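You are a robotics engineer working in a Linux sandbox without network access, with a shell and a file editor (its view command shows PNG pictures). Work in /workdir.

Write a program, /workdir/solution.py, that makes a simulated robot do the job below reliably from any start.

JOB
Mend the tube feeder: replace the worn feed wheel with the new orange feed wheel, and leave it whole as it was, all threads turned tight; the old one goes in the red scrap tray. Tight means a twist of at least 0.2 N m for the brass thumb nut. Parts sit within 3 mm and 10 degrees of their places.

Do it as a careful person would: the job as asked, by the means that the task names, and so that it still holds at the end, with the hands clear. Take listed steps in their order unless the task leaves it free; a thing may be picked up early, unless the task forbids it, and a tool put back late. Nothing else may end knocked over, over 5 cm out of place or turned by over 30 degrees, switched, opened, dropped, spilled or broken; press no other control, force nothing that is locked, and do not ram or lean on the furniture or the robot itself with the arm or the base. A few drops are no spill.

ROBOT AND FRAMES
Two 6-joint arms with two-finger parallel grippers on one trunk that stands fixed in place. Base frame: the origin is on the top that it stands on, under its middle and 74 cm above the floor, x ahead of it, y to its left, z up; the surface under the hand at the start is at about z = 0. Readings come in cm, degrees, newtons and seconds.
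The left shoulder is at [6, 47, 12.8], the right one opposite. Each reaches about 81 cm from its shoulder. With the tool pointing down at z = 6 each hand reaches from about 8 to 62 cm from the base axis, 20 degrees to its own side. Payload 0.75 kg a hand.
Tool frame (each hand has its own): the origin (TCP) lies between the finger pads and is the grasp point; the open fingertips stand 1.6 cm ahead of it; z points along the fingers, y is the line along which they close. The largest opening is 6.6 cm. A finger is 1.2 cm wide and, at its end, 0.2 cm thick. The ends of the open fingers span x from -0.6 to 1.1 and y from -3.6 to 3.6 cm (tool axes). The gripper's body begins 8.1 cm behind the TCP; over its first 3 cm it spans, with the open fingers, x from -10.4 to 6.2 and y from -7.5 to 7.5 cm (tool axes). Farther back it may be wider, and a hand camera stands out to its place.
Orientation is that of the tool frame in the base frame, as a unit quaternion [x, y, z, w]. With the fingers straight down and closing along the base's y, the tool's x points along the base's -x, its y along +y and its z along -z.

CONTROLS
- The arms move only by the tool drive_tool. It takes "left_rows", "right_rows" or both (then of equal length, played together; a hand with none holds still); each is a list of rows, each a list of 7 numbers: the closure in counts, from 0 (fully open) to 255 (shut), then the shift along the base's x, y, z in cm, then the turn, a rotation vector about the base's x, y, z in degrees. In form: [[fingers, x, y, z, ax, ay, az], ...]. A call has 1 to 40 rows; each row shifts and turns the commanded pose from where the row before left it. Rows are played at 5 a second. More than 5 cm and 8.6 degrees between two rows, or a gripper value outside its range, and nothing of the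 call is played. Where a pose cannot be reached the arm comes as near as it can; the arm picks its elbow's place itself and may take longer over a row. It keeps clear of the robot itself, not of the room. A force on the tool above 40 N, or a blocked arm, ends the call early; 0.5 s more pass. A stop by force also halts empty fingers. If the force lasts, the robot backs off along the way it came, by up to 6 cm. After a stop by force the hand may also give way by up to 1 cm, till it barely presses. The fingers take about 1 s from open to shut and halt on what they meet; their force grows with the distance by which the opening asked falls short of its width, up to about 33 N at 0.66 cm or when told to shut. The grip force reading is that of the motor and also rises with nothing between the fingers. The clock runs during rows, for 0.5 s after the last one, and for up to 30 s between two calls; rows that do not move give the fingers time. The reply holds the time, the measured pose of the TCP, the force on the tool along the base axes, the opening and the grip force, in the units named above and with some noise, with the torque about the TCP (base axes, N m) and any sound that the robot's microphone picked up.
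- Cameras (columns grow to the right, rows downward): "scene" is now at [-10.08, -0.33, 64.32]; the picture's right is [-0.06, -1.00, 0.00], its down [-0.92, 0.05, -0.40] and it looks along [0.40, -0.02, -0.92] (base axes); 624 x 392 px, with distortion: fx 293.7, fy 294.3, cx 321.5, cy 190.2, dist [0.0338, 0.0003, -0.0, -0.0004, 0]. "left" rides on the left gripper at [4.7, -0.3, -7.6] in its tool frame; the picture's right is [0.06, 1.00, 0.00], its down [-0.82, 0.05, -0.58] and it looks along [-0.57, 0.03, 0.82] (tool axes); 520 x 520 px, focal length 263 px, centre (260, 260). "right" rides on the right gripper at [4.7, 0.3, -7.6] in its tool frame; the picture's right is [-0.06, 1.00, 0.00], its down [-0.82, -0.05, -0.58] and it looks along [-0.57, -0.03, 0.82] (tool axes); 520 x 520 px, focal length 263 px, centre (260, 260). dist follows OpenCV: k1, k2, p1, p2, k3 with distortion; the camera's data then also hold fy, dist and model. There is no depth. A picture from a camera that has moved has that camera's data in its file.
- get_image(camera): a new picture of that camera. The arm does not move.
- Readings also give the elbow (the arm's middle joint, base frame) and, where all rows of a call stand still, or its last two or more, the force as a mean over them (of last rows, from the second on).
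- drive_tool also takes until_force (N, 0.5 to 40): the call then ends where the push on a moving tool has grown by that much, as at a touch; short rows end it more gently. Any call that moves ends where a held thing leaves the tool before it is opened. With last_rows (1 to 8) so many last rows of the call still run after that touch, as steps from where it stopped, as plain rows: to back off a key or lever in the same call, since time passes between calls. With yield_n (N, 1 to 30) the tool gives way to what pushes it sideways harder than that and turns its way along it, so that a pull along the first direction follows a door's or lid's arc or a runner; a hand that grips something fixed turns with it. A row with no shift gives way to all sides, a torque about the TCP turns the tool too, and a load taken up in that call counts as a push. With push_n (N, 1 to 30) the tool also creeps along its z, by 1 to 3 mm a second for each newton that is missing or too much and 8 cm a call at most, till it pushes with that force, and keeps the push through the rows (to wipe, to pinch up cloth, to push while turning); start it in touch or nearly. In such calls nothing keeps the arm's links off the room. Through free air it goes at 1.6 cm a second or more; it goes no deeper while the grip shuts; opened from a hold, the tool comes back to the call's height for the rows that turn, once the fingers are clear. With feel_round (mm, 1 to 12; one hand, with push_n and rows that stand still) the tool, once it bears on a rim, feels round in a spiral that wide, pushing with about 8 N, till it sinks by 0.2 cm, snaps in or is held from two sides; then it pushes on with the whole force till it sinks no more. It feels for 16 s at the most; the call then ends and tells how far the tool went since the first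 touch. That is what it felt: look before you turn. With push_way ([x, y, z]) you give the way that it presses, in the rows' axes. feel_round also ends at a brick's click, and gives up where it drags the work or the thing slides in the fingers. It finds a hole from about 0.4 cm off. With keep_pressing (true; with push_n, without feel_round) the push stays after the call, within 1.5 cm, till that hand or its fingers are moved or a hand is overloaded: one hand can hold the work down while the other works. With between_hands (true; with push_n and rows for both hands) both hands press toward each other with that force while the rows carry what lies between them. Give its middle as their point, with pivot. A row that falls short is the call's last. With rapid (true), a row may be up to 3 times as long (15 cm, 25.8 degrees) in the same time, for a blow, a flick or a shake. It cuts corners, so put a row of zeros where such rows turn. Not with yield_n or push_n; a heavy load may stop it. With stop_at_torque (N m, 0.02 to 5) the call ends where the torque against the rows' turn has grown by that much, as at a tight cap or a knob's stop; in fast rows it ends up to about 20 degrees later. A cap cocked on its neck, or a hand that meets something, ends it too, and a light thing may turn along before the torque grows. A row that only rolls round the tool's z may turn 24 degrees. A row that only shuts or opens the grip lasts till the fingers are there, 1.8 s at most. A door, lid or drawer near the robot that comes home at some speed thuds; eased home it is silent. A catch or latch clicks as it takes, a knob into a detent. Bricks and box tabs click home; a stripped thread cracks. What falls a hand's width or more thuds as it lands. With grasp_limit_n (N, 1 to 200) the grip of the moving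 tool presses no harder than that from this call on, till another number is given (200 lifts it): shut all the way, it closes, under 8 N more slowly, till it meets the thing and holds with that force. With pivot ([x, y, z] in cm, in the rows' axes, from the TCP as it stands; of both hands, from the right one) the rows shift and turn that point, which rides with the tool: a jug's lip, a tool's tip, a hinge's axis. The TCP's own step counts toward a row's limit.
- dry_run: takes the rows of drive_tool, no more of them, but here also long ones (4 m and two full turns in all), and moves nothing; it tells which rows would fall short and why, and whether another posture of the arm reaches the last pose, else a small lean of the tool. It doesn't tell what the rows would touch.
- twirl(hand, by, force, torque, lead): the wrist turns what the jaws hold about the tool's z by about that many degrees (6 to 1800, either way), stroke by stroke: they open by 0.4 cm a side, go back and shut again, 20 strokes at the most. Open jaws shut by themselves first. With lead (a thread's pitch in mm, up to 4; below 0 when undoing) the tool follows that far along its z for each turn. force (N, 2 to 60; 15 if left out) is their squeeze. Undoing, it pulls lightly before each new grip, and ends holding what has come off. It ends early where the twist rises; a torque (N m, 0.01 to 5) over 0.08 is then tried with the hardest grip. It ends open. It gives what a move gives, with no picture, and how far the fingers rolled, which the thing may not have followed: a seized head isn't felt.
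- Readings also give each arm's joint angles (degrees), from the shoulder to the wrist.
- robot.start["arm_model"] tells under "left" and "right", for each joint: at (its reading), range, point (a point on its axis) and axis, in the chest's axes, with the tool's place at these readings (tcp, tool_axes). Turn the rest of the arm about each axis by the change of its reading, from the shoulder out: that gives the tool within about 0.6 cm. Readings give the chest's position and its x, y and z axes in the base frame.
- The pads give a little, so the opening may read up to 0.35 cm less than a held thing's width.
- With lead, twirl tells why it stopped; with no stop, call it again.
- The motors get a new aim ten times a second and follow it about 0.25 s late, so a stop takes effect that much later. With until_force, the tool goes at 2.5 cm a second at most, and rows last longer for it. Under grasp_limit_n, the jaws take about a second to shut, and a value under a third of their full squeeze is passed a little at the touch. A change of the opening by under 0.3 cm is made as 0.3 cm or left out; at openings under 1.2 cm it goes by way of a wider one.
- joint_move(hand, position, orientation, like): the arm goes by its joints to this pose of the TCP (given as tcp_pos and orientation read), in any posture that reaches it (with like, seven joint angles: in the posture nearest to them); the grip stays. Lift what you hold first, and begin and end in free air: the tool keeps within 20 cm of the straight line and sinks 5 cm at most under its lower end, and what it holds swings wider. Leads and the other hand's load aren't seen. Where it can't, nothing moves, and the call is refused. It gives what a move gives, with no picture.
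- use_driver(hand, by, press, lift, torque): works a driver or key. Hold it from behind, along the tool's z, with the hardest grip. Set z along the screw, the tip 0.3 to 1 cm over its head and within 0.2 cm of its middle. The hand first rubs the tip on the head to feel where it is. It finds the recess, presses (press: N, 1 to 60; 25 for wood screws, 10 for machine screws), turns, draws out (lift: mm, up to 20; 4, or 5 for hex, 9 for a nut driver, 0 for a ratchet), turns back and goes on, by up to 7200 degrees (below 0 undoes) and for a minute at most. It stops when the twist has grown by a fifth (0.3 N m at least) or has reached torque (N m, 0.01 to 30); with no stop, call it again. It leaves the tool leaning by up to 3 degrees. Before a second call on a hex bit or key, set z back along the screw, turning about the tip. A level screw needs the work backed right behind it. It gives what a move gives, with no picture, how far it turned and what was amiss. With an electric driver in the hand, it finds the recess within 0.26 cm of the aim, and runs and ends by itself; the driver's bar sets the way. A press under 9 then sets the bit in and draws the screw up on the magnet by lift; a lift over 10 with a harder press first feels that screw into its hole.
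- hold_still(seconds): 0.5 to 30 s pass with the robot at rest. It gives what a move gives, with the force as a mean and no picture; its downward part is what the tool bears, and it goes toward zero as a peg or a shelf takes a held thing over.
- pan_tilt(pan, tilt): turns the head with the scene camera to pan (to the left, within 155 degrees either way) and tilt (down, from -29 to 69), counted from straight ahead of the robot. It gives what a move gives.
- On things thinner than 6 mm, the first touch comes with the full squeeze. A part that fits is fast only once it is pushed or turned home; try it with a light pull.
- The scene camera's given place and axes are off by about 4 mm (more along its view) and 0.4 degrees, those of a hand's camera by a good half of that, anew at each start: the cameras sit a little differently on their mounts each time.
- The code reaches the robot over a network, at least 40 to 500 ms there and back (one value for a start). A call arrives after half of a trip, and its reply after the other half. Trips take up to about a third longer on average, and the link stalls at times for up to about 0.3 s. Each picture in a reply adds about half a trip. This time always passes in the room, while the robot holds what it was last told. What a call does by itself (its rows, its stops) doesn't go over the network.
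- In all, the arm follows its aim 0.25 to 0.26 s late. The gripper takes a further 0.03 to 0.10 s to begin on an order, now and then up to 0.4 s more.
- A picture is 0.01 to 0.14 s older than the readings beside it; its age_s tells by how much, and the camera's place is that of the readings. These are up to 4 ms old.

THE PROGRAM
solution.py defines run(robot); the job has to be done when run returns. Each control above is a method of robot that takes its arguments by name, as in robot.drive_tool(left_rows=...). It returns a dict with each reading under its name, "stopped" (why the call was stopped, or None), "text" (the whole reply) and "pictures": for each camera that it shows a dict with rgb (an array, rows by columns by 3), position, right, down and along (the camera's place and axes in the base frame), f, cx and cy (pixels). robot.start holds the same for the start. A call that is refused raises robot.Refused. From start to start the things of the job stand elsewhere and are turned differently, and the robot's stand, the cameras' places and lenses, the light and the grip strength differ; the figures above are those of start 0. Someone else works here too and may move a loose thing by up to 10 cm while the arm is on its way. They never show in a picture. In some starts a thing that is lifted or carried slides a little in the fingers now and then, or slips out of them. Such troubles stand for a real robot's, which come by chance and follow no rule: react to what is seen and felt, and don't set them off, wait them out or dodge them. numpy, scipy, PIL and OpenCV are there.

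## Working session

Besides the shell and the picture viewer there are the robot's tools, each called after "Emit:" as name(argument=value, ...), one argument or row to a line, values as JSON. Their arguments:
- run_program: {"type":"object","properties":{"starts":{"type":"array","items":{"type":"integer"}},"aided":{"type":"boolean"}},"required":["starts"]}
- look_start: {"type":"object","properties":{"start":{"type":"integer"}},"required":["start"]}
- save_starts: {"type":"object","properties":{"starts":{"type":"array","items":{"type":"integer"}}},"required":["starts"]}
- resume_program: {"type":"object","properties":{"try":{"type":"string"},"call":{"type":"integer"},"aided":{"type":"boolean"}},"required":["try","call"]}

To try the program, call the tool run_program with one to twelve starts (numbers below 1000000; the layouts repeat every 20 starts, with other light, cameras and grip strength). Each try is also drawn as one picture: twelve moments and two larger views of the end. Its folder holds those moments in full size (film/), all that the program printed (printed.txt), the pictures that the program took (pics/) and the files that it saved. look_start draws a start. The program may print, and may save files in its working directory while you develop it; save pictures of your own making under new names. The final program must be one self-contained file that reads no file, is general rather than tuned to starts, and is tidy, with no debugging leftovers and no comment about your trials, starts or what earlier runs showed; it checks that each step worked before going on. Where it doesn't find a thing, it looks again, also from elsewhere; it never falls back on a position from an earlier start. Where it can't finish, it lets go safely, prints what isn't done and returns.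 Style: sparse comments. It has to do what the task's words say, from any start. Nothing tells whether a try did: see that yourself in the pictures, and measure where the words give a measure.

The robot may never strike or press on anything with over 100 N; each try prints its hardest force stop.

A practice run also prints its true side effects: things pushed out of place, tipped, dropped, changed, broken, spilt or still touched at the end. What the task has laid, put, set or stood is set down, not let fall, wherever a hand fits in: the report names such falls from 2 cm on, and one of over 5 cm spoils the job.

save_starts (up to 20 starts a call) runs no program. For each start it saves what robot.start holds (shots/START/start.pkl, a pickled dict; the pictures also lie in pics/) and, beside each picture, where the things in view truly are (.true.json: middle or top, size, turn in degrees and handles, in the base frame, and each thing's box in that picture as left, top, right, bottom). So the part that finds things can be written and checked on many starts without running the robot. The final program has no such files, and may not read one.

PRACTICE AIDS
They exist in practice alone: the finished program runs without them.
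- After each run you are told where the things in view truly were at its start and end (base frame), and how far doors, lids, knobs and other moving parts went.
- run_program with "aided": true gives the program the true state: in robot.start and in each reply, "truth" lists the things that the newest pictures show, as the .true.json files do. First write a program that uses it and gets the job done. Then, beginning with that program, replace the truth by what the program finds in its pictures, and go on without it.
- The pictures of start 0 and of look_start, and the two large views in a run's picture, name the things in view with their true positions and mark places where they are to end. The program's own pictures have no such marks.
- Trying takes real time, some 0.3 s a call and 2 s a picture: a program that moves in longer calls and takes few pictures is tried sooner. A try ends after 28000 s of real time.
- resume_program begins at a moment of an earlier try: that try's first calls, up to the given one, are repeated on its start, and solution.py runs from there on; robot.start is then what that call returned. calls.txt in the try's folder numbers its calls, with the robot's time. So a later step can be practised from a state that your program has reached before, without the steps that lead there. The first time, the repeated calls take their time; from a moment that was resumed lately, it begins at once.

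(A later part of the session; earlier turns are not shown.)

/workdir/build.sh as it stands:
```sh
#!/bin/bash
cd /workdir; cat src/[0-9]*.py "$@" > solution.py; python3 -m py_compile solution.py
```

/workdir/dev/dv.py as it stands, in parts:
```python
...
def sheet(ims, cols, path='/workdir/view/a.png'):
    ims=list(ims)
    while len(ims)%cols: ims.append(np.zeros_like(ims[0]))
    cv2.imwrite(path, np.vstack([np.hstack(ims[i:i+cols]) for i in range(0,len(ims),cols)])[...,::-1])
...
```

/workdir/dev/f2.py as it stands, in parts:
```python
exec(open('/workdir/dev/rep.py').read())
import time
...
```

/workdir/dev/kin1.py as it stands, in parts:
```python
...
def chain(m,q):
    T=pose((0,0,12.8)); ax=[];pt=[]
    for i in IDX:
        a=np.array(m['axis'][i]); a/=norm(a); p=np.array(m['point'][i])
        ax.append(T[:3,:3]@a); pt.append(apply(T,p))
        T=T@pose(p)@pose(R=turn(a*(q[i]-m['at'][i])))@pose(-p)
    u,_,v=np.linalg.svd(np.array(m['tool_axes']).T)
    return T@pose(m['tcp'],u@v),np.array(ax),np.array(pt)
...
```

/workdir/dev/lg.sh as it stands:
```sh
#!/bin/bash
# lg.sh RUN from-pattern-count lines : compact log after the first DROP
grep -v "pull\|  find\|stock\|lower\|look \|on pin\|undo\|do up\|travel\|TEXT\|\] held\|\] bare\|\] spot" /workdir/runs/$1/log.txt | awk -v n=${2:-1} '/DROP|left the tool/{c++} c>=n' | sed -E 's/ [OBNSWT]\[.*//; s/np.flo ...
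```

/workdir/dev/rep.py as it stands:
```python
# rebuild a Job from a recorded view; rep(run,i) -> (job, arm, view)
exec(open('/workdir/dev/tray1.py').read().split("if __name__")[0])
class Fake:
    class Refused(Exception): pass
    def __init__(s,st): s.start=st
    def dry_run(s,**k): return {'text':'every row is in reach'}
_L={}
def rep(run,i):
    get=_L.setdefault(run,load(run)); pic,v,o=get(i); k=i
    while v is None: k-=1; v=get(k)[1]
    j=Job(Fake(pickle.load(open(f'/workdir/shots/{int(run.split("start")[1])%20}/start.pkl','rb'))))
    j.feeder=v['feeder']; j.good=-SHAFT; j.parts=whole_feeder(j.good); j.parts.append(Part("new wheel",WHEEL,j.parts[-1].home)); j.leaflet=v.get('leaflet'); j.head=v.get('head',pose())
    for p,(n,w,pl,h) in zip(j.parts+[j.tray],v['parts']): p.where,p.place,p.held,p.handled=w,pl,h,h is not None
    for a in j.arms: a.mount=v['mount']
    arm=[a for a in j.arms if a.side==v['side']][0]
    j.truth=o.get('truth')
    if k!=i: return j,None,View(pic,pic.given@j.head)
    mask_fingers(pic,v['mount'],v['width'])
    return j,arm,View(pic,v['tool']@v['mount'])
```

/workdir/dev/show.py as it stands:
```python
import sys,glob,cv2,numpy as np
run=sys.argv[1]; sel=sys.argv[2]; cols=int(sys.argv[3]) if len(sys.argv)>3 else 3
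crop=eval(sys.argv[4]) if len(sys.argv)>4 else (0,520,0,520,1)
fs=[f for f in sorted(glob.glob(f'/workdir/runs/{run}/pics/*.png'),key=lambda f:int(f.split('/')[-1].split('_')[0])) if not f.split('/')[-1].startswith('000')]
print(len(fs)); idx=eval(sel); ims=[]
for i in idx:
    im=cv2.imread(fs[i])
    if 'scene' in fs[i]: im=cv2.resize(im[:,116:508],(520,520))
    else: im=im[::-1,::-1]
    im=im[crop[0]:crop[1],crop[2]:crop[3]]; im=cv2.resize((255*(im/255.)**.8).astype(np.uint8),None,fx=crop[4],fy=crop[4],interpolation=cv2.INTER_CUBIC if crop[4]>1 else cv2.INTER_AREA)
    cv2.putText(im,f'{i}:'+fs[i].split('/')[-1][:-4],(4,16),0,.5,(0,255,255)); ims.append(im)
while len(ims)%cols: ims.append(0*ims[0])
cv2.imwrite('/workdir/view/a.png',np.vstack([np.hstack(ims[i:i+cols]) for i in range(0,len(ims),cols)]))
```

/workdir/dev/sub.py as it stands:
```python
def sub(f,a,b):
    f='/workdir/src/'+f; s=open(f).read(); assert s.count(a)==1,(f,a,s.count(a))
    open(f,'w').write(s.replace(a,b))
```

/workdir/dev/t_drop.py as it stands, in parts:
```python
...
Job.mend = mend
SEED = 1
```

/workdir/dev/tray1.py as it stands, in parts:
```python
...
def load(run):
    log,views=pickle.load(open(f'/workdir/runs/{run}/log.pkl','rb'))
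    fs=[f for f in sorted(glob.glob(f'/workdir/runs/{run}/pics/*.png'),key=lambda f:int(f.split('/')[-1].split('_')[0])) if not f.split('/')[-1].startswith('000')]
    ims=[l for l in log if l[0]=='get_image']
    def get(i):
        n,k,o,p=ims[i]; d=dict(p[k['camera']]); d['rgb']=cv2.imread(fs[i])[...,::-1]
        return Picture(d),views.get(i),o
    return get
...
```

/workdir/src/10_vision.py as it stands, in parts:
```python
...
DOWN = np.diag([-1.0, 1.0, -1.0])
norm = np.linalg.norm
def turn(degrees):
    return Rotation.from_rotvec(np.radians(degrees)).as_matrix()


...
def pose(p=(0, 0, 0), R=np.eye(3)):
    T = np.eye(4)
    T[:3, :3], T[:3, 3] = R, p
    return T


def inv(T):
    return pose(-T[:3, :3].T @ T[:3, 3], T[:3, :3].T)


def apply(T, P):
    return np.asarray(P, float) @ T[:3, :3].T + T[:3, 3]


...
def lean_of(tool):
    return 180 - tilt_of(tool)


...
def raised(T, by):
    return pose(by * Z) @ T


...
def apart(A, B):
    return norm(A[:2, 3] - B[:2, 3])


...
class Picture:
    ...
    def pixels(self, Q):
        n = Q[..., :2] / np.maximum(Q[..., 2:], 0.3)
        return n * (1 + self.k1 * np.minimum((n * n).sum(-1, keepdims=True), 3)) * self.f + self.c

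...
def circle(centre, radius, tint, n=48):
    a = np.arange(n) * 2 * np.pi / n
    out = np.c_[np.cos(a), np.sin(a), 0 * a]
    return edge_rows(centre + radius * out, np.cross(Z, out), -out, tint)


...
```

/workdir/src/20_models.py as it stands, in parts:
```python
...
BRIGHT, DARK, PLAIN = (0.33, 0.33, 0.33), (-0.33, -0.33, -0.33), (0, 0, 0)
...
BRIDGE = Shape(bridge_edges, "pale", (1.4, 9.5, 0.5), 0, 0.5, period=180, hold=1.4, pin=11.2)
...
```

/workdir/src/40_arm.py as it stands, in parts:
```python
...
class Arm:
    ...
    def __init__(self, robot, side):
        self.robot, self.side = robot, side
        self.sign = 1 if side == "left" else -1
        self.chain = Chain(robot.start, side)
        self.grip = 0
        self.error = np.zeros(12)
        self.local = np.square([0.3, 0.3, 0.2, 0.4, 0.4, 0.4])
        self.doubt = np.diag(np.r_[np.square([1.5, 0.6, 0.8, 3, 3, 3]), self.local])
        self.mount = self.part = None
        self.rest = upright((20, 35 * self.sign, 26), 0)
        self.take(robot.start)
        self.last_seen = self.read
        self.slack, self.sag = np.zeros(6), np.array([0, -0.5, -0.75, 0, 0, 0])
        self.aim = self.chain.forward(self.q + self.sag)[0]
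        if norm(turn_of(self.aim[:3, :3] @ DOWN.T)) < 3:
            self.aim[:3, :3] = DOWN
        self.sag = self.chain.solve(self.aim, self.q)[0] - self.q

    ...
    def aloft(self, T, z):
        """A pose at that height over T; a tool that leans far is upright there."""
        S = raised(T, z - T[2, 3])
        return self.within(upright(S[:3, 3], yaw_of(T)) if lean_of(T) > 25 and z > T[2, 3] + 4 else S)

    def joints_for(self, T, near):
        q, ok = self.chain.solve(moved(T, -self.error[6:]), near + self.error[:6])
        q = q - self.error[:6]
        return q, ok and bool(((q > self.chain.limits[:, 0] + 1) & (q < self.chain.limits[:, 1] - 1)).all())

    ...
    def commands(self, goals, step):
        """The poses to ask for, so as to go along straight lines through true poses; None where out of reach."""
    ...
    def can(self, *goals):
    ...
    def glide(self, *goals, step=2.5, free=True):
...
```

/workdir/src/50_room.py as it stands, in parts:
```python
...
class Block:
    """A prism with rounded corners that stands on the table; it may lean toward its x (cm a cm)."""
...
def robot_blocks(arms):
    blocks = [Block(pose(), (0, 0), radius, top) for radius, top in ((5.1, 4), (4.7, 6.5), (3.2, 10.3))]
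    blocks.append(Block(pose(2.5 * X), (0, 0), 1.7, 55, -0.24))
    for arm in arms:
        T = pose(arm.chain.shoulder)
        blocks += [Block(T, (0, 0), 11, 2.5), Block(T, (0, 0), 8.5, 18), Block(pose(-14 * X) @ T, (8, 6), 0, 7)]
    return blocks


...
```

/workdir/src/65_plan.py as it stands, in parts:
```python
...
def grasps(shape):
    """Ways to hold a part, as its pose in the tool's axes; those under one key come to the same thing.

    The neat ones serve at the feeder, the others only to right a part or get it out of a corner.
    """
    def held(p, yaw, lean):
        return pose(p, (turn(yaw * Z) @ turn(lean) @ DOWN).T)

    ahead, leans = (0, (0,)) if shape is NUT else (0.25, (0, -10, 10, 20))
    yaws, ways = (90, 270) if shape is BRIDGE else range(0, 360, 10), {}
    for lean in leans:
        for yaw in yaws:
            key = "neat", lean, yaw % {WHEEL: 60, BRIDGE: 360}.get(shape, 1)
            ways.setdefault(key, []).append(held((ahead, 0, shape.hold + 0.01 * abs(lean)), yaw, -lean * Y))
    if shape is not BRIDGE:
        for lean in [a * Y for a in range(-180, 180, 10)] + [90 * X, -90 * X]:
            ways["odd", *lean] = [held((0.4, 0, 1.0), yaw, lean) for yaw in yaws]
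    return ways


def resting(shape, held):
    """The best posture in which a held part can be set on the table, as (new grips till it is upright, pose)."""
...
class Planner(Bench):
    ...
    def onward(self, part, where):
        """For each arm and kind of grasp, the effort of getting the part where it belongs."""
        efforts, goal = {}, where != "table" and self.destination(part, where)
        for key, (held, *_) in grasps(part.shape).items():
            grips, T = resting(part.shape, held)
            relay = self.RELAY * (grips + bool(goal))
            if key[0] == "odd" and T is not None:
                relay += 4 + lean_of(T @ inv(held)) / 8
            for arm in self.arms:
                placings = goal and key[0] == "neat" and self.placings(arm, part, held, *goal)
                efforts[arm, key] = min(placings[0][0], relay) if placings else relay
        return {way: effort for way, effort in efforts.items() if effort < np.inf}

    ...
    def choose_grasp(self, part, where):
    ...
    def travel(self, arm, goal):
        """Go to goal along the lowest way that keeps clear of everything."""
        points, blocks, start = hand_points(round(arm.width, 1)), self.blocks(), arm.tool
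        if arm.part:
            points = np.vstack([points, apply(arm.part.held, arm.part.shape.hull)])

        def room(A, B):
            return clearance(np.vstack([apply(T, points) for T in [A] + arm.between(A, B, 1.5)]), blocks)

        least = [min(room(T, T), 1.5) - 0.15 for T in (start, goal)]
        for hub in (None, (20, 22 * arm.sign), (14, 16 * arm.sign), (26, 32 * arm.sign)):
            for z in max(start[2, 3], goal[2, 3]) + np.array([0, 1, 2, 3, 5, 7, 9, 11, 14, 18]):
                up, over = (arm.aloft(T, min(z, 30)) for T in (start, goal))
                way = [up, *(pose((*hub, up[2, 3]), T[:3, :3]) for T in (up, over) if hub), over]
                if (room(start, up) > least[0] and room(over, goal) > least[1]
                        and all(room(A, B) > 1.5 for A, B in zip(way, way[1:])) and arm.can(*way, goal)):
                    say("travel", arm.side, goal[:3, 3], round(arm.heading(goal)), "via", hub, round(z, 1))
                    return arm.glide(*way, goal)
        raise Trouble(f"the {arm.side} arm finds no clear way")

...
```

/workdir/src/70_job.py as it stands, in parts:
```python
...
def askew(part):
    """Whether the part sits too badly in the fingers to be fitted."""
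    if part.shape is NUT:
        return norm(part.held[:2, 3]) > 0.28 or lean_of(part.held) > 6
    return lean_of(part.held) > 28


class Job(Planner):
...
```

```bash
cd /workdir && echo == 25; dev/lg.sh 016_start25 1 26 170; grep -m3 "search right thumb" runs/016_start25/log.txt | cut -c1-400; echo == 26; dev/lg.sh 016_start26 7 22 170;  grep "TROUBLE test\|search right" runs/016_start26/log.txt | tail -22 | cut -c1-330 | head -5
```

```text
== 25
[181 p20] DROP right thumb nut at [ 26.38 -13.15  14.61] feeder [27.97 -4.62]
[182 p20] TROUBLE test drop
[182 p20] ==== bring right thumb nut hand -> table
[187 p22] search right thumb nut [ 26.33 -13.11   5.  ]
[192 p23]   fallen brass 5.0 0.19/0.37/8/52 0.16/0.35/14/89 0.15/0.33/11/89 0.23/0.45/8/54 0.10/0.26/8/87 0.16/0.34/12/89 [27.55  3.59  6.38]
[192 p23] search right thumb nut [30.95  1.38  6.  ]
[199 p24] search right thumb nut [ 30.98 -10.62   6.  ]
[206 p25]   fallen brass 5.0 0.27/0.94/17/53 0.26/0.80/25/52 0.20/0.51/14/90 0.28/0.96/17/53 0.25/0.97/11/52 0.21/0.46/13/93 [28.36  5.84  6.39]
[206 p25] search right thumb nut [24.95  1.37  6.  ]
[213 p26] search right thumb nut [ 24.98 -10.63   6.  ]
[220 p27]   fallen brass 5.0 0.27/0.32/43/90 0.27/0.32/42/89 0.26/0.35/34/53 0.27/0.33/44/91 0.27/0.32/43/91 0.25/0.35/32/53 [26.07  5.05  6.33]
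[220 p27] search right thumb nut [36.95  1.39  1.  ]
[227 p28] search right thumb nut [ 36.99 -15.61   1.  ]
[234 p29] search right thumb nut [27.93 11.38  1.  ]
[241 p30] search right thumb nut [ 28.   -20.62   1.  ]
[258 p34]   fallen brass 0.0 0.31/0.94/26/52 0.31/0.95/25/179 0.29/0.89/26/52 0.31/0.95/27/49 0.29/0.87/27/174 0.29/0.89/25/48 [28.74 14.06  1.25]
[259 p34] search right thumb nut [29.  14.2  1. ]
[266 p35] search right thumb nut [ 2. 12.  1.]
[271 p36] search right thumb nut [22. 12.  1.]
[276 p37] search right thumb nut [42. 12.  1.]
[281 p38] search right thumb nut [ 2. 32.  1.]
[286 p39] search right thumb nut [22. 32.  1.]
[291 p40] search right thumb nut [42. 32.  1.]
[296 p41] search right thumb nut [ 2. 55.  1.]
[300 p41] no view the right arm finds no clear way
[300 p41] search right thumb nut [22. 55.  1.]
[187 p22] search right thumb nut [ 26.33 -13.11   5.  ] O[16.9,3.9,1.0]/175/0 O[28.0,-7.3,6.6]/-90/0 B[28.0,-5.0,9.8]/-90/0 N[28.1,13.6,1.0]/6/0 N[14.5,-41.4,1.4]/141/90 W[28.0,-2.7,6.6]/-90/0 T[30.0,-32.0,1.5]/-90/0
[192 p23] search right thumb nut [30.95  1.38  6.  ] O[16.9,3.9,1.0]/175/0 O[28.0,-7.3,6.6]/-90/0 B[28.0,-5.0,9.8]/-90/0 N[28.1,13.6,1.0]/6/0 N[14.5,-41.4,1.4]/141/90 W[28.0,-2.7,6.6]/-90/0 T[30.0,-32.0,1.5]/-90/0
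[199 p24] search right thumb nut [ 30.98 -10.62   6.  ] O[16.9,3.9,1.0]/175/0 O[28.0,-7.3,6.6]/-90/0 B[28.0,-5.0,9.8]/-90/0 N[28.1,13.6,1.0]/6/0 N[14.5,-41.4,1.4]/141/90 W[28.0,-2.7,6.6]/-90/0 T[30.0,-32.0,1.5]/-90/0
== 26
[642 p133] DROP right thumb nut at [15.54 -1.85 13.99] feeder [12.75 10.15]
[643 p133] TROUBLE test drop
[643 p133] ==== bring right thumb nut hand -> feeder
[648 p135] search right thumb nut [15.48 -1.78  1.  ]
[653 p136] search right thumb nut [15.74 16.16  6.  ]
[660 p137] search right thumb nut [15.75  4.16  6.  ]
[665 p138] search right thumb nut [ 9.74 16.15  6.  ]
[670 p139] search right thumb nut [9.75 4.15 6.  ]
[675 p140] search right thumb nut [21.74 16.16  1.  ]
[680 p141] search right thumb nut [21.76 -0.84  1.  ]
[685 p142] search right thumb nut [12.73 26.15  1.  ]
[690 p143] search right thumb nut [12.76 -5.85  1.  ]
[708 p147] search right thumb nut [ 2. 12.  1.]
[713 p148] search right thumb nut [22. 12.  1.]
[718 p149] search right thumb nut [42. 12.  1.]
[718 p149] no view no hand gets there to look
[718 p149] search right thumb nut [ 2. 32.  1.]
[723 p150] search right thumb nut [22. 32.  1.]
[728 p151] search right thumb nut [42. 32.  1.]
[735 p152] search right thumb nut [ 2. 55.  1.]
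[740 p153] search right thumb nut [22. 55.  1.]
[741 p153] no view the right arm finds no clear way
[675 p140] search right thumb nut [21.74 16.16  1.  ] O[13.0,12.3,6.6]/-90/0 O[13.0,7.7,6.6]/-90/0 B[13.0,10.0,9.8]/-90/0 N[2.1,17.5,1.0]/-85/0 N[2.4,-3.6,1.0]/-151/180 W[15.0,-17.3,1.4]/-90/0 T[15.0,-17.0,1.5]/-90/0
[680 p141] search right thumb nut [21.76 -0.84  1.  ] O[13.0,12.3,6.6]/-90/0 O[13.0,7.7,6.6]/-90/0 S[13.0,7.7,8.4]/-90/0 B[13.0,10.0,9.8]/-90/0 N[2.1,17.5,1.0]/-85/0 N[2.4,-3.6,1.0]/-151/180 W[15.0,-17.3,1.4]/-90/0 T[15.0,-17.0,1.5]/-90/0
[685 p142] search right thumb nut [12.73 26.15  1.  ] O[13.0,12.3,6.6]/-90/0 O[13.0,7.7,6.6]/-90/0 B[13.0,10.0,9.8]/-90/0 N[2.1,17.5,1.0]/-85/0 N[2.4,-3.6,1.0]/-151/180 W[15.0,-17.3,1.4]/-90/0 T[15.0,-17.0,1.5]/-90/0
[690 p143] search right thumb nut [12.76 -5.85  1.  ] O[13.0,12.3,6.6]/-90/0 O[13.0,7.7,6.6]/-90/0 B[13.0,10.0,9.8]/-90/0 N[2.1,17.5,1.0]/-85/0 N[2.4,-3.6,1.0]/-151/180 W[15.0,-17.3,1.4]/-90/0 T[15.0,-17.0,1.5]/-90/0
[708 p147] search right thumb nut [ 2. 12.  1.] O[13.0,12.3,6.6]/-90/0 O[13.0,7.7,6.6]/-90/0 B[13.0,10.0,9.8]/-90/0 N[2.1,17.5,1.0]/-85/0 W[15.0,-17.3,1.4]/-90/0 T[15.0,-17.0,1.5]/-90/0
```

```bash
cd /workdir && echo == 28; dev/lg.sh 016_start28 1 12 170; grep "search spacer" runs/016_start28/log.txt | cut -c1-330 | grep -c "S\[.*S\["; grep "search spacer" runs/016_start28/log.txt | cut -c1-330 | head -3;  dev/lg.sh 016_start28 5 12 170
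```

```text
== 28
[235 p36] DROP spacer at [21.95 22.1  14.51] feeder [17.89  4.81]
[236 p36] TROUBLE test drop
[236 p36] ==== bring spacer hand -> table
[241 p38]   fallen black 0.0 0.31/0.44/26/89 0.30/0.38/37/89 0.30/0.38/37/89 0.36/0.49/29/88 0.32/0.40/39/84 0.30/0.37/37/86 [ 38.24 -54.1    0.97]
[241 p38]   fallen black 5.0 0.49/0.62/37/90 0.40/0.53/30/89 0.39/0.52/31/89 0.46/0.59/35/90 0.42/0.56/32/85 0.37/0.50/29/84 [22.66  1.43  6.02]
[241 p38] search spacer [22.66  1.43  6.02]
[246 p39]   fallen black 0.0 0.05/0.13/2/90 0.03/0.12/3/0 0.03/0.16/4/89 0.00/0.00/0/90 0.03/0.11/3/0 0.01/0.07/1/89 [22.64 -3.17  1.  ]
[246 p39]   fallen black 5.0 0.30/0.54/14/90 0.20/0.36/11/90 0.19/0.34/12/89 0.25/0.45/11/89 0.21/0.37/12/90 0.26/0.42/14/83 [17.07  0.55  6.03]
[246 p39] search spacer [39.8  57.25  0.8 ]
[253 p40]   fallen black 0.0 0.11/0.18/17/0 0.09/0.19/11/90 0.09/0.17/16/89 0.12/0.18/18/3 0.09/0.19/11/87 0.11/0.20/19/88 [51.51 68.75  0.81]
[253 p40] search spacer [21.93 22.14  1.  ]
[258 p41]   fallen black 0.0 0.15/0.45/7/90 0.07/0.24/6/90 0.04/0.15/2/89 0.01/0.06/0/89 0.03/0.16/2/88 0.00/0.00/0/88 [13.51 24.62  1.01]
2
[241 p38] search spacer [22.66  1.43  6.02] O[14.3,23.4,1.0]/-117/0 S[-2.4,49.1,1.0]/157/90 O[18.0,2.7,6.6]/-90/0 S[18.0,2.7,8.4]/-90/0 B[30.2,18.2,0.5]/-75/0 N[6.3,16.5,1.0]/-31/0 N[30.0,-9.7,1.0]/-25/0 W[18.0,7.3,6.6]/-90/0 T[20.0,-22.0,1.5]/-90/0
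[246 p39] search spacer [39.8  57.25  0.8 ] O[14.3,23.4,1.0]/-117/0 S[-2.4,49.1,1.0]/157/90 O[18.0,2.7,6.6]/-90/0 S[18.0,2.7,8.4]/-90/0 B[30.2,18.2,0.5]/-75/0 N[6.3,16.5,1.0]/-31/0 N[30.0,-9.7,1.0]/-25/0 W[18.0,7.3,6.6]/-90/0 T[20.0,-22.0,1.5]/-90/0
[253 p40] search spacer [21.93 22.14  1.  ] O[14.3,23.4,1.0]/-117/0 O[18.0,2.7,6.6]/-90/0 S[18.0,2.7,8.4]/-90/0 B[30.2,18.2,0.5]/-75/0 N[6.3,16.5,1.0]/-31/0 N[30.0,-9.7,1.0]/-25/0 W[18.0,7.3,6.6]/-90/0 T[20.0,-22.0,1.5]/-90/0
[648 p117] DROP bridge at [17.56  4.74 12.71] feeder [17.89  4.81]
[649 p117] TROUBLE test drop
[649 p117] ==== bring bridge hand -> feeder
[654 p119]   fallen pale 0.0 1.01/0.89/236/0 0.63/0.56/149/0 0.61/0.54/142/0 1.01/0.89/236/3 0.63/0.56/149/0 0.60/0.54/142/0 [ 7.49 -0.44  0.52]
[654 p119]   fallen pale 5.0 0.42/0.40/91/0 0.29/0.35/42/0 0.27/0.33/44/0 0.43/0.41/90/3 0.35/0.41/45/8 0.26/0.33/45/0 [14.68  5.75  5.51]
[654 p119] search bridge [ 7.49 -0.44  0.52]
[659 p120]   fallen pale 0.0 0.96/0.85/226/0 0.66/0.58/131/0 0.59/0.52/139/0 0.96/0.85/228/1 0.66/0.59/132/1 0.59/0.52/140/1 [ 7.43 -0.46  0.61]
[659 p120]   fallen pale 5.0 0.09/0.15/15/0 0.05/0.09/12/0 0.05/0.08/13/0 0.10/0.16/16/5 0.04/0.08/10/3 0.07/0.11/18/2 [17.14 -1.    5.5 ]
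[659 p120] note bridge table 0.0 [ 7.43 -0.46  0.61] 2 0
[659 p120] TROUBLE no hand gets at the bridge
[659 p120] ==== bring bridge table -> feeder
[662 p121] TROUBLE no hand gets at the bridge
```

```bash
cd /workdir && grep "travel\|no view\|search\|HOPELESS" runs/016_start26/log.txt | sed -E 's/ [OBNSWT]\[.*//' | tail -24 | cut -c1-120; python3 dev/show.py 016_start26 "[135,144]" 2 "(0,520,0,520,1.1)"; ls runs/016_start25/pics | sed -n 24,27p
```

```text
[740 p153] search right thumb nut [22. 55.  1.]
[741 p153] no view the right arm finds no clear way
[741 p153] search right thumb nut [42. 55.  1.]
[742 p153] no view the right arm finds no clear way
[742 p153] search right thumb nut [  2. -12.   1.]
[754 p153] no view no hand gets there to look
[754 p153] search right thumb nut [ 22. -12.   1.]
[756 p153] no view the right arm finds no clear way
[756 p153] search right thumb nut [ 42. -12.   1.]
[756 p153] no view no hand gets there to look
[756 p153] search right thumb nut [  2. -32.   1.]
[763 p153] no view the right arm finds no clear way
[763 p153] search right thumb nut [ 22. -32.   1.]
[765 p153] no view the right arm finds no clear way
[765 p153] search right thumb nut [ 42. -32.   1.]
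[767 p153] no view the right arm finds no clear way
[767 p153] search right thumb nut [  2. -55.   1.]
[768 p153] no view no hand gets there to look
[768 p153] search right thumb nut [ 22. -55.   1.]
[770 p153] no view the right arm finds no clear way
[770 p153] search right thumb nut [ 42. -55.   1.]
[772 p153] no view the right arm finds no clear way
[772 p153] HOPELESS the right thumb nut is nowhere to be seen
[772 p153] HOPELESS the left thumb nut didn't get to its place
154
030_scene.png
036_left.json
036_left.png
039_left.json
```

View /workdir/runs/016_start25/film.png

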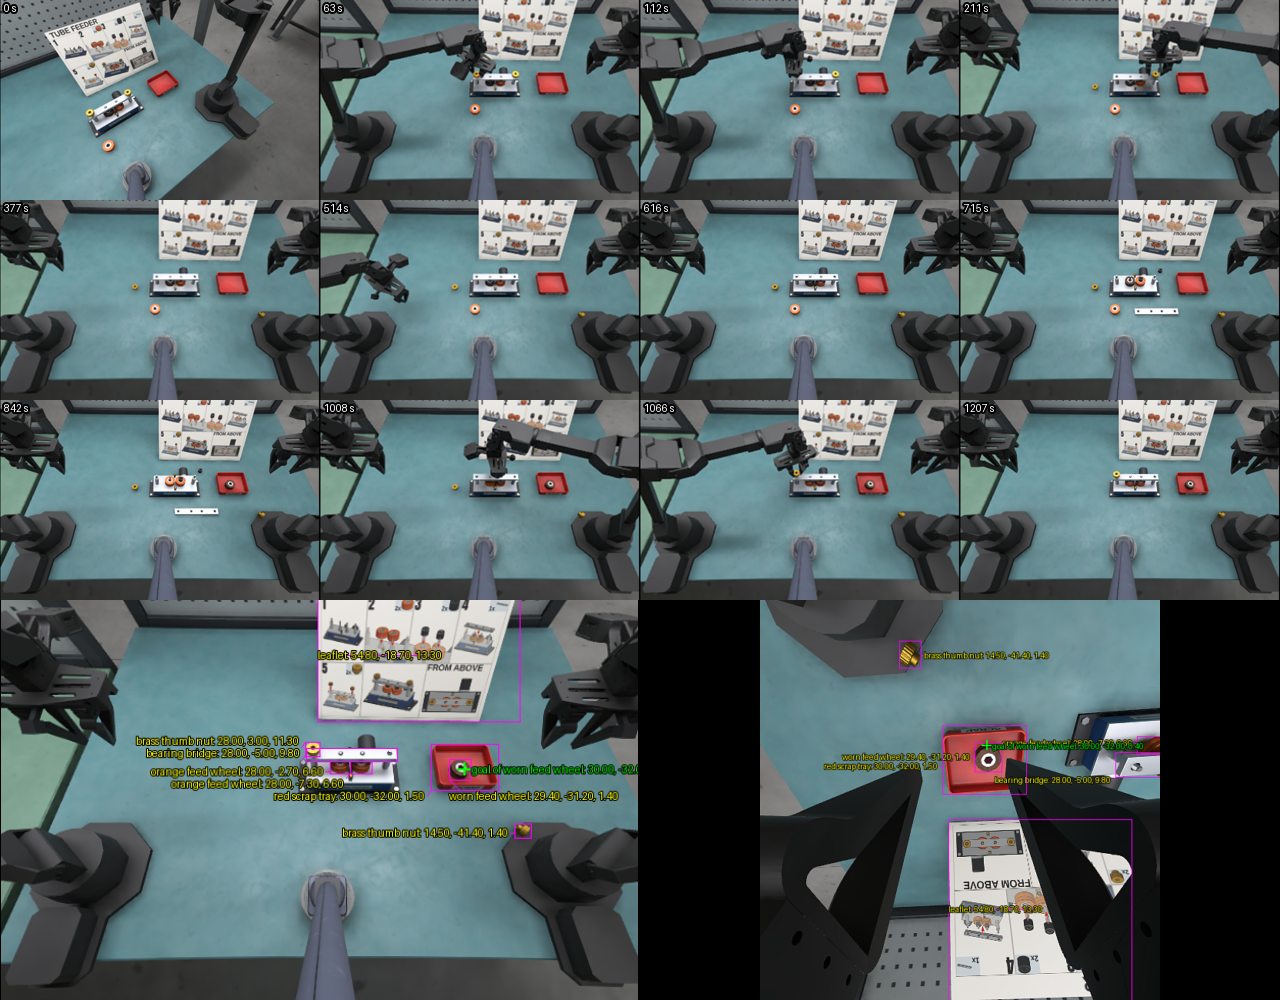

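View /workdir/view/a.png

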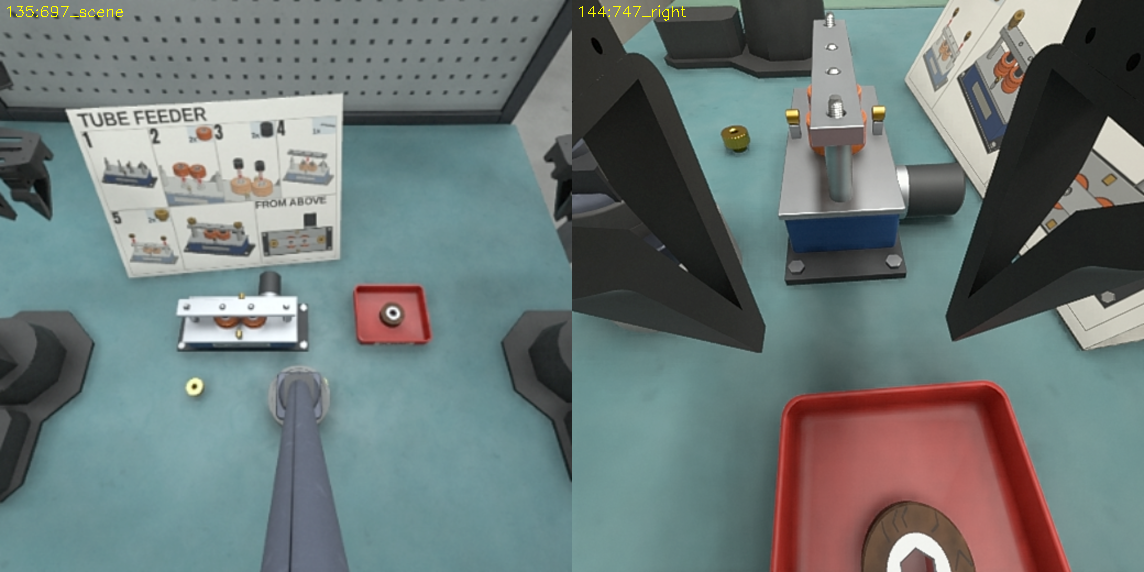

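```bash
cd /workdir && grep -n "travel right\|look right" runs/016_start26/log.txt | sed -E 's/ [OBNSWT]\[.*//' | tail -4 | cut -c1-160; python3 - <<'E'
import pickle
log,v=pickle.load(open('/workdir/runs/016_start26/log.pkl','rb'))
for i in (740,741,753):
    n,k,o,p=log[i]; print(i,n,o['text'][:600].replace('\n',' | '))
n,k,o,p=[l for l in log if 'right_tcp_pos' in l[2]][-1]; print({a:b for a,b in o.items() if a.startswith('right')})
E
```

```text
927:[733 p151] travel right [26.04  3.33 18.  ] 30 via None 26.0
928:[735 p152] look right True 0.96 126 [-0.16  0.3  -0.09  0.42 -0.48  0.09] at [13.58 -6.8  17.45] 29
935:[738 p152] travel right [ 3.73  7.04 18.  ] 90 via None 18.0
936:[740 p153] look right True 0.93 289 [ 0.15 -0.17  0.09  0.01  1.09 -0.07] at [-9.02 -3.25 18.  ] 90
740 dry_run every row is in reach
741 dry_run every row is in reach
753 dry_run right hand would fall short: row 3, 4, 5, 6, 7, 8, 10 (row 3: the arm would meet the robot's body; short by 0.3 cm and 0.0 degrees; another posture of the arm reaches the last pose)
{'right_tcp_pos': [2.74, 7.85, 17.58], 'right_orientation': [-0.7, 0.713, 0.022, 0.015], 'right_force': [0.4, -1.9, -0.4], 'right_mean force': [0.04, -2.01, -0.01], 'right_torque': [-0.05, 0.0, -0.05], 'right_gripper_width': 6.54, 'right_grip_force': 0.1, 'right_joint angles': [93.3, 42.4, 0.0, 35.0, 0.3, 99.6, 4.4], 'right_elbow': [4.62, -22.4, 31.01], "right joints allow a turn about the tool's z of": [170.0, -100.0]}
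```

```bash
cd /workdir && cat > dev/f4.py <<'E'
exec(open('/workdir/dev/rep.py').read())
out=[]
for run,i,c in (('016_start25',22,(14,-44,3)),('016_start25',-1,None)):
    if c is None:
        get=load(run)
        for i in range(44,60):
            pic,v,o=get(i)
            if v and v['side']=='right':
                q=apply(inv(v['tool']@v['mount']),(10,-45,2)); 
                if q[2]>0.75*norm(q) and norm(q)<45: break
        c=(10,-45,2); print(i)
    j,arm,view=rep(run,i); s=5 if arm is None else 2
    im=cv2.resize((255*(view.pic.rgb/255.)**.6).astype(np.uint8),None,fx=s,fy=s,interpolation=cv2.INTER_CUBIC)
    sh=j.arms[1].chain.shoulder; print(sh)
    for r,z,col in ((11,0,(255,0,0)),(10,2,(255,255,0)),(6,2,(0,255,0)),(6,8,(0,255,255)),(8.5,18,(255,0,255))):
        P=circle((*sh[:2],z),r,PLAIN,60)[:,:3]; Q=apply(inv(view.cam),P)
        for u,v in view.pic.pixels(Q[Q[:,2]>1]): cv2.circle(im,(int((u+.5)*s),int((v+.5)*s)),1,col,-1)
    u,w=(view.pic.pixels(apply(inv(view.cam),c))*s).astype(int)
    im=np.pad(im,((330,330),(330,330),(0,0))); out.append(im[w:w+660,u:u+660])
sheet(out,2)
E
python3 dev/f4.py
```

```text
[  5.99 -47.    12.81]
47
[  5.99 -47.    12.81]
```

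View /workdir/view/a.png

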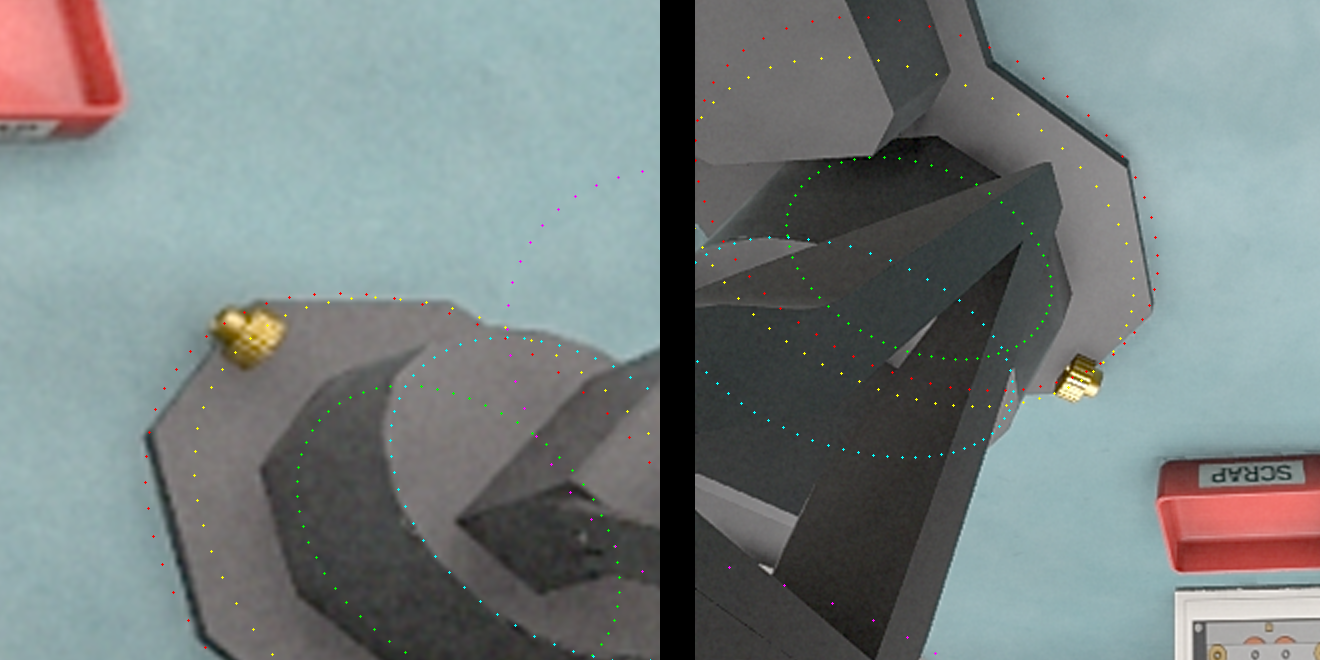

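```bash
cd /workdir && cat > dev/t_near.py <<'E'


def mend(self):
    arm=self.arms[1]; sh=arm.chain.shoulder
    arm.glide(raised(arm.rest,2),arm.rest)
    for r in (8.8,10,12,15):
        row=[]
        for flip in (0,180,90):
          for lean in (0,15,30,45,60):
            b=33; d=turn(b*Z)@X; p=np.r_[sh[:2],1.6]+r*d
            T=pose(p,turn(b*Z)@turn(lean*Y)@turn(flip*Z)@DOWN)
            ik=arm.commands([arm.aloft(T,17),T],4) is not None
            row.append('%d'%lean if ik and arm.can(arm.aloft(T,17),T) else 'x' if ik else '-')
          row.append('|')
        print(r,' '.join(row),T[:3,2].round(2))
Job.mend=mend
E
./build.sh dev/rec.py dev/t_near.py
```

```text
(no output)
```

Emit:
run_program(
  starts=[25],
  aided=true,
)

```text
start 25: the program ran to its end; ended at 16 s after 41 calls; force stops 0; side effects: none; picture: runs/017_start25/film.png
truly, at the start (base frame, cm): orange feed wheel middle [16.9, 3.9, 1.0], turned 175.0 degrees; orange feed wheel middle [28.0, -7.3, 6.6], turned -90.0 degrees; bearing bridge middle [28.0, -5.0, 9.8], turned -90.0 degrees; brass thumb nut middle [28.0, 3.0, 11.3], turned -90.0 degrees; brass thumb nut middle [28.0, -13.0, 11.3], turned -90.0 degrees; worn feed wheel middle [28.0, -2.7, 6.6], turned -90.0 degrees; scrap top [30.0, -32.0, 0.4], turned -90.0 degrees; red scrap tray middle [30.0, -32.0, 1.5], turned -90.0 degrees; leaflet middle [54.8, -18.7, 13.3], turned -91.0 degrees
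truly, at the end (base frame, cm): orange feed wheel middle [16.9, 3.9, 1.0], turned 175.0 degrees; orange feed wheel middle [28.0, -7.3, 6.6], turned -90.0 degrees; black spacer middle [28.0, -7.3, 8.4], turned -90.0 degrees; bearing bridge middle [28.0, -5.0, 9.8], turned -90.0 degrees; brass thumb nut middle [28.0, 3.0, 11.3], turned -90.0 degrees; brass thumb nut middle [28.0, -13.0, 11.3], turned -90.0 degrees; worn feed wheel middle [28.0, -2.7, 6.6], turned -90.0 degrees; scrap top [30.0, -32.0, 0.4], turned -90.0 degrees; red scrap tray middle [30.0, -32.0, 1.5], turned -90.0 degrees; leaflet middle [54.8, -18.7, 13.3], turned -91.0 degrees
8.8 x x x x x | - - - - - | x x x x x | [-0.73 -0.47 -0.5 ]
10 x x x x x | - - - - - | x x x x x | [-0.73 -0.47 -0.5 ]
12 x x x x x | - - - - - | x x x x x | [-0.73 -0.47 -0.5 ]
15 0 15 30 45 60 | - - - - - | x x x x 60 | [-0.73 -0.47 -0.5 ]
The feeder is mended.
```

```bash
cd /workdir && python3 - <<'E'
exec(open('/workdir/dev/sub.py').read())
f='65_plan.py'
sub(f,'''    if shape is not BRIDGE:
        for lean''','''    if shape is BRIDGE:
        for lean in range(-40, 41, 20):
            for along in (-5.5, -3, 0, 3, 5.5):
                ways["odd", lean, along] = [held((0.4, 0, 1.5), yaw, lean * Y) @ pose(along * Y) for yaw in yaws]
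    else:
        for lean''')
sub(f,"relay += 4 + lean_of(T @ inv(held)) / 8","relay += 4 + lean_of(T @ inv(held)) / 8 + 2 * abs(held[0, 3] - 0.4)")
sub(f,'''                    return arm.glide(*way, goal)
        raise''','''                    arm.way_in = [start, *way]
                    return arm.glide(*way, goal)
        if arm.way_in and not arm.part and apart(start, arm.way_in[-1]) < 8:
            way, arm.way_in = arm.way_in[::-1], None
            arm.glide(*way[:-1])
            return self.travel(arm, goal)
        raise''')
sub(f,'''that keeps clear of everything."""''','''that keeps clear of everything; out of a corner, first back the way it came."""''')
sub('40_arm.py',"self.mount = self.part = None","self.mount = self.part = self.way_in = None")
sub('50_room.py',"Block(T, (0, 0), 11, 2.5)","Block(T, (0, 0), 11, 0.8)")
sub('70_job.py',"    return lean_of(part.held) > 28","    return norm(part.held[:2, 3]) > 2 or lean_of(part.held) > 28")
E
cat > dev/f2.py <<'E'
exec(open('/workdir/dev/rep.py').read())
import time
j,arm,view=rep('016_start28',120); part=j.parts[2]; part.where='table'
for a in j.arms: a.q=a.joints_for(a.rest,a.q)[0]; a.aim=a.tool
for x,y,yaw in ((7.43,-.46,2),(8.5,0,2),(10.5,3,0),(26,8,0),(18,20,90),(24.3,12,0),(7,-5,-30)):
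    part.place=pose((x,y,.5),turn(yaw*Z))
    try:
        t=time.time(); arm,held=j.choose_grasp(part,'feeder'); print(x,y,held[:3,3],resting(BRIDGE,held)[0],round(time.time()-t,1))
    except Trouble as e: print(x,y,e)
E
python3 dev/f2.py
```

```text
grasp bridge right 46.8 yaw 92 lean 20 tool lean 20
7.43 -0.46 [-4.77  0.    3.38] 0 0.1
grasp bridge right 47.9 yaw 92 lean 40 tool lean 40
8.5 0 [-1.9   0.    3.43] 0 0.1
10.5 3 no hand gets at the bridge
26 8 no hand gets at the bridge
grasp bridge left 40.6 yaw 0 lean 20 tool lean 20
18 20 [0.4 0.  1.5] 0 0.1
grasp bridge left 50.6 yaw 90 lean 0 tool lean 0
24.3 12 [ 5.9 -0.   1.5] 0 0.1
grasp bridge right 44.6 yaw 60 lean 20 tool lean 20
7 -5 [-4.77  0.    3.38] 0 0.1
```

```bash
cd /workdir && sed -i 's/^SEED = 1/SEED = 2/' dev/t_drop.py && ./build.sh dev/rec.py dev/t_drop.py
```

```text
(no output)
```

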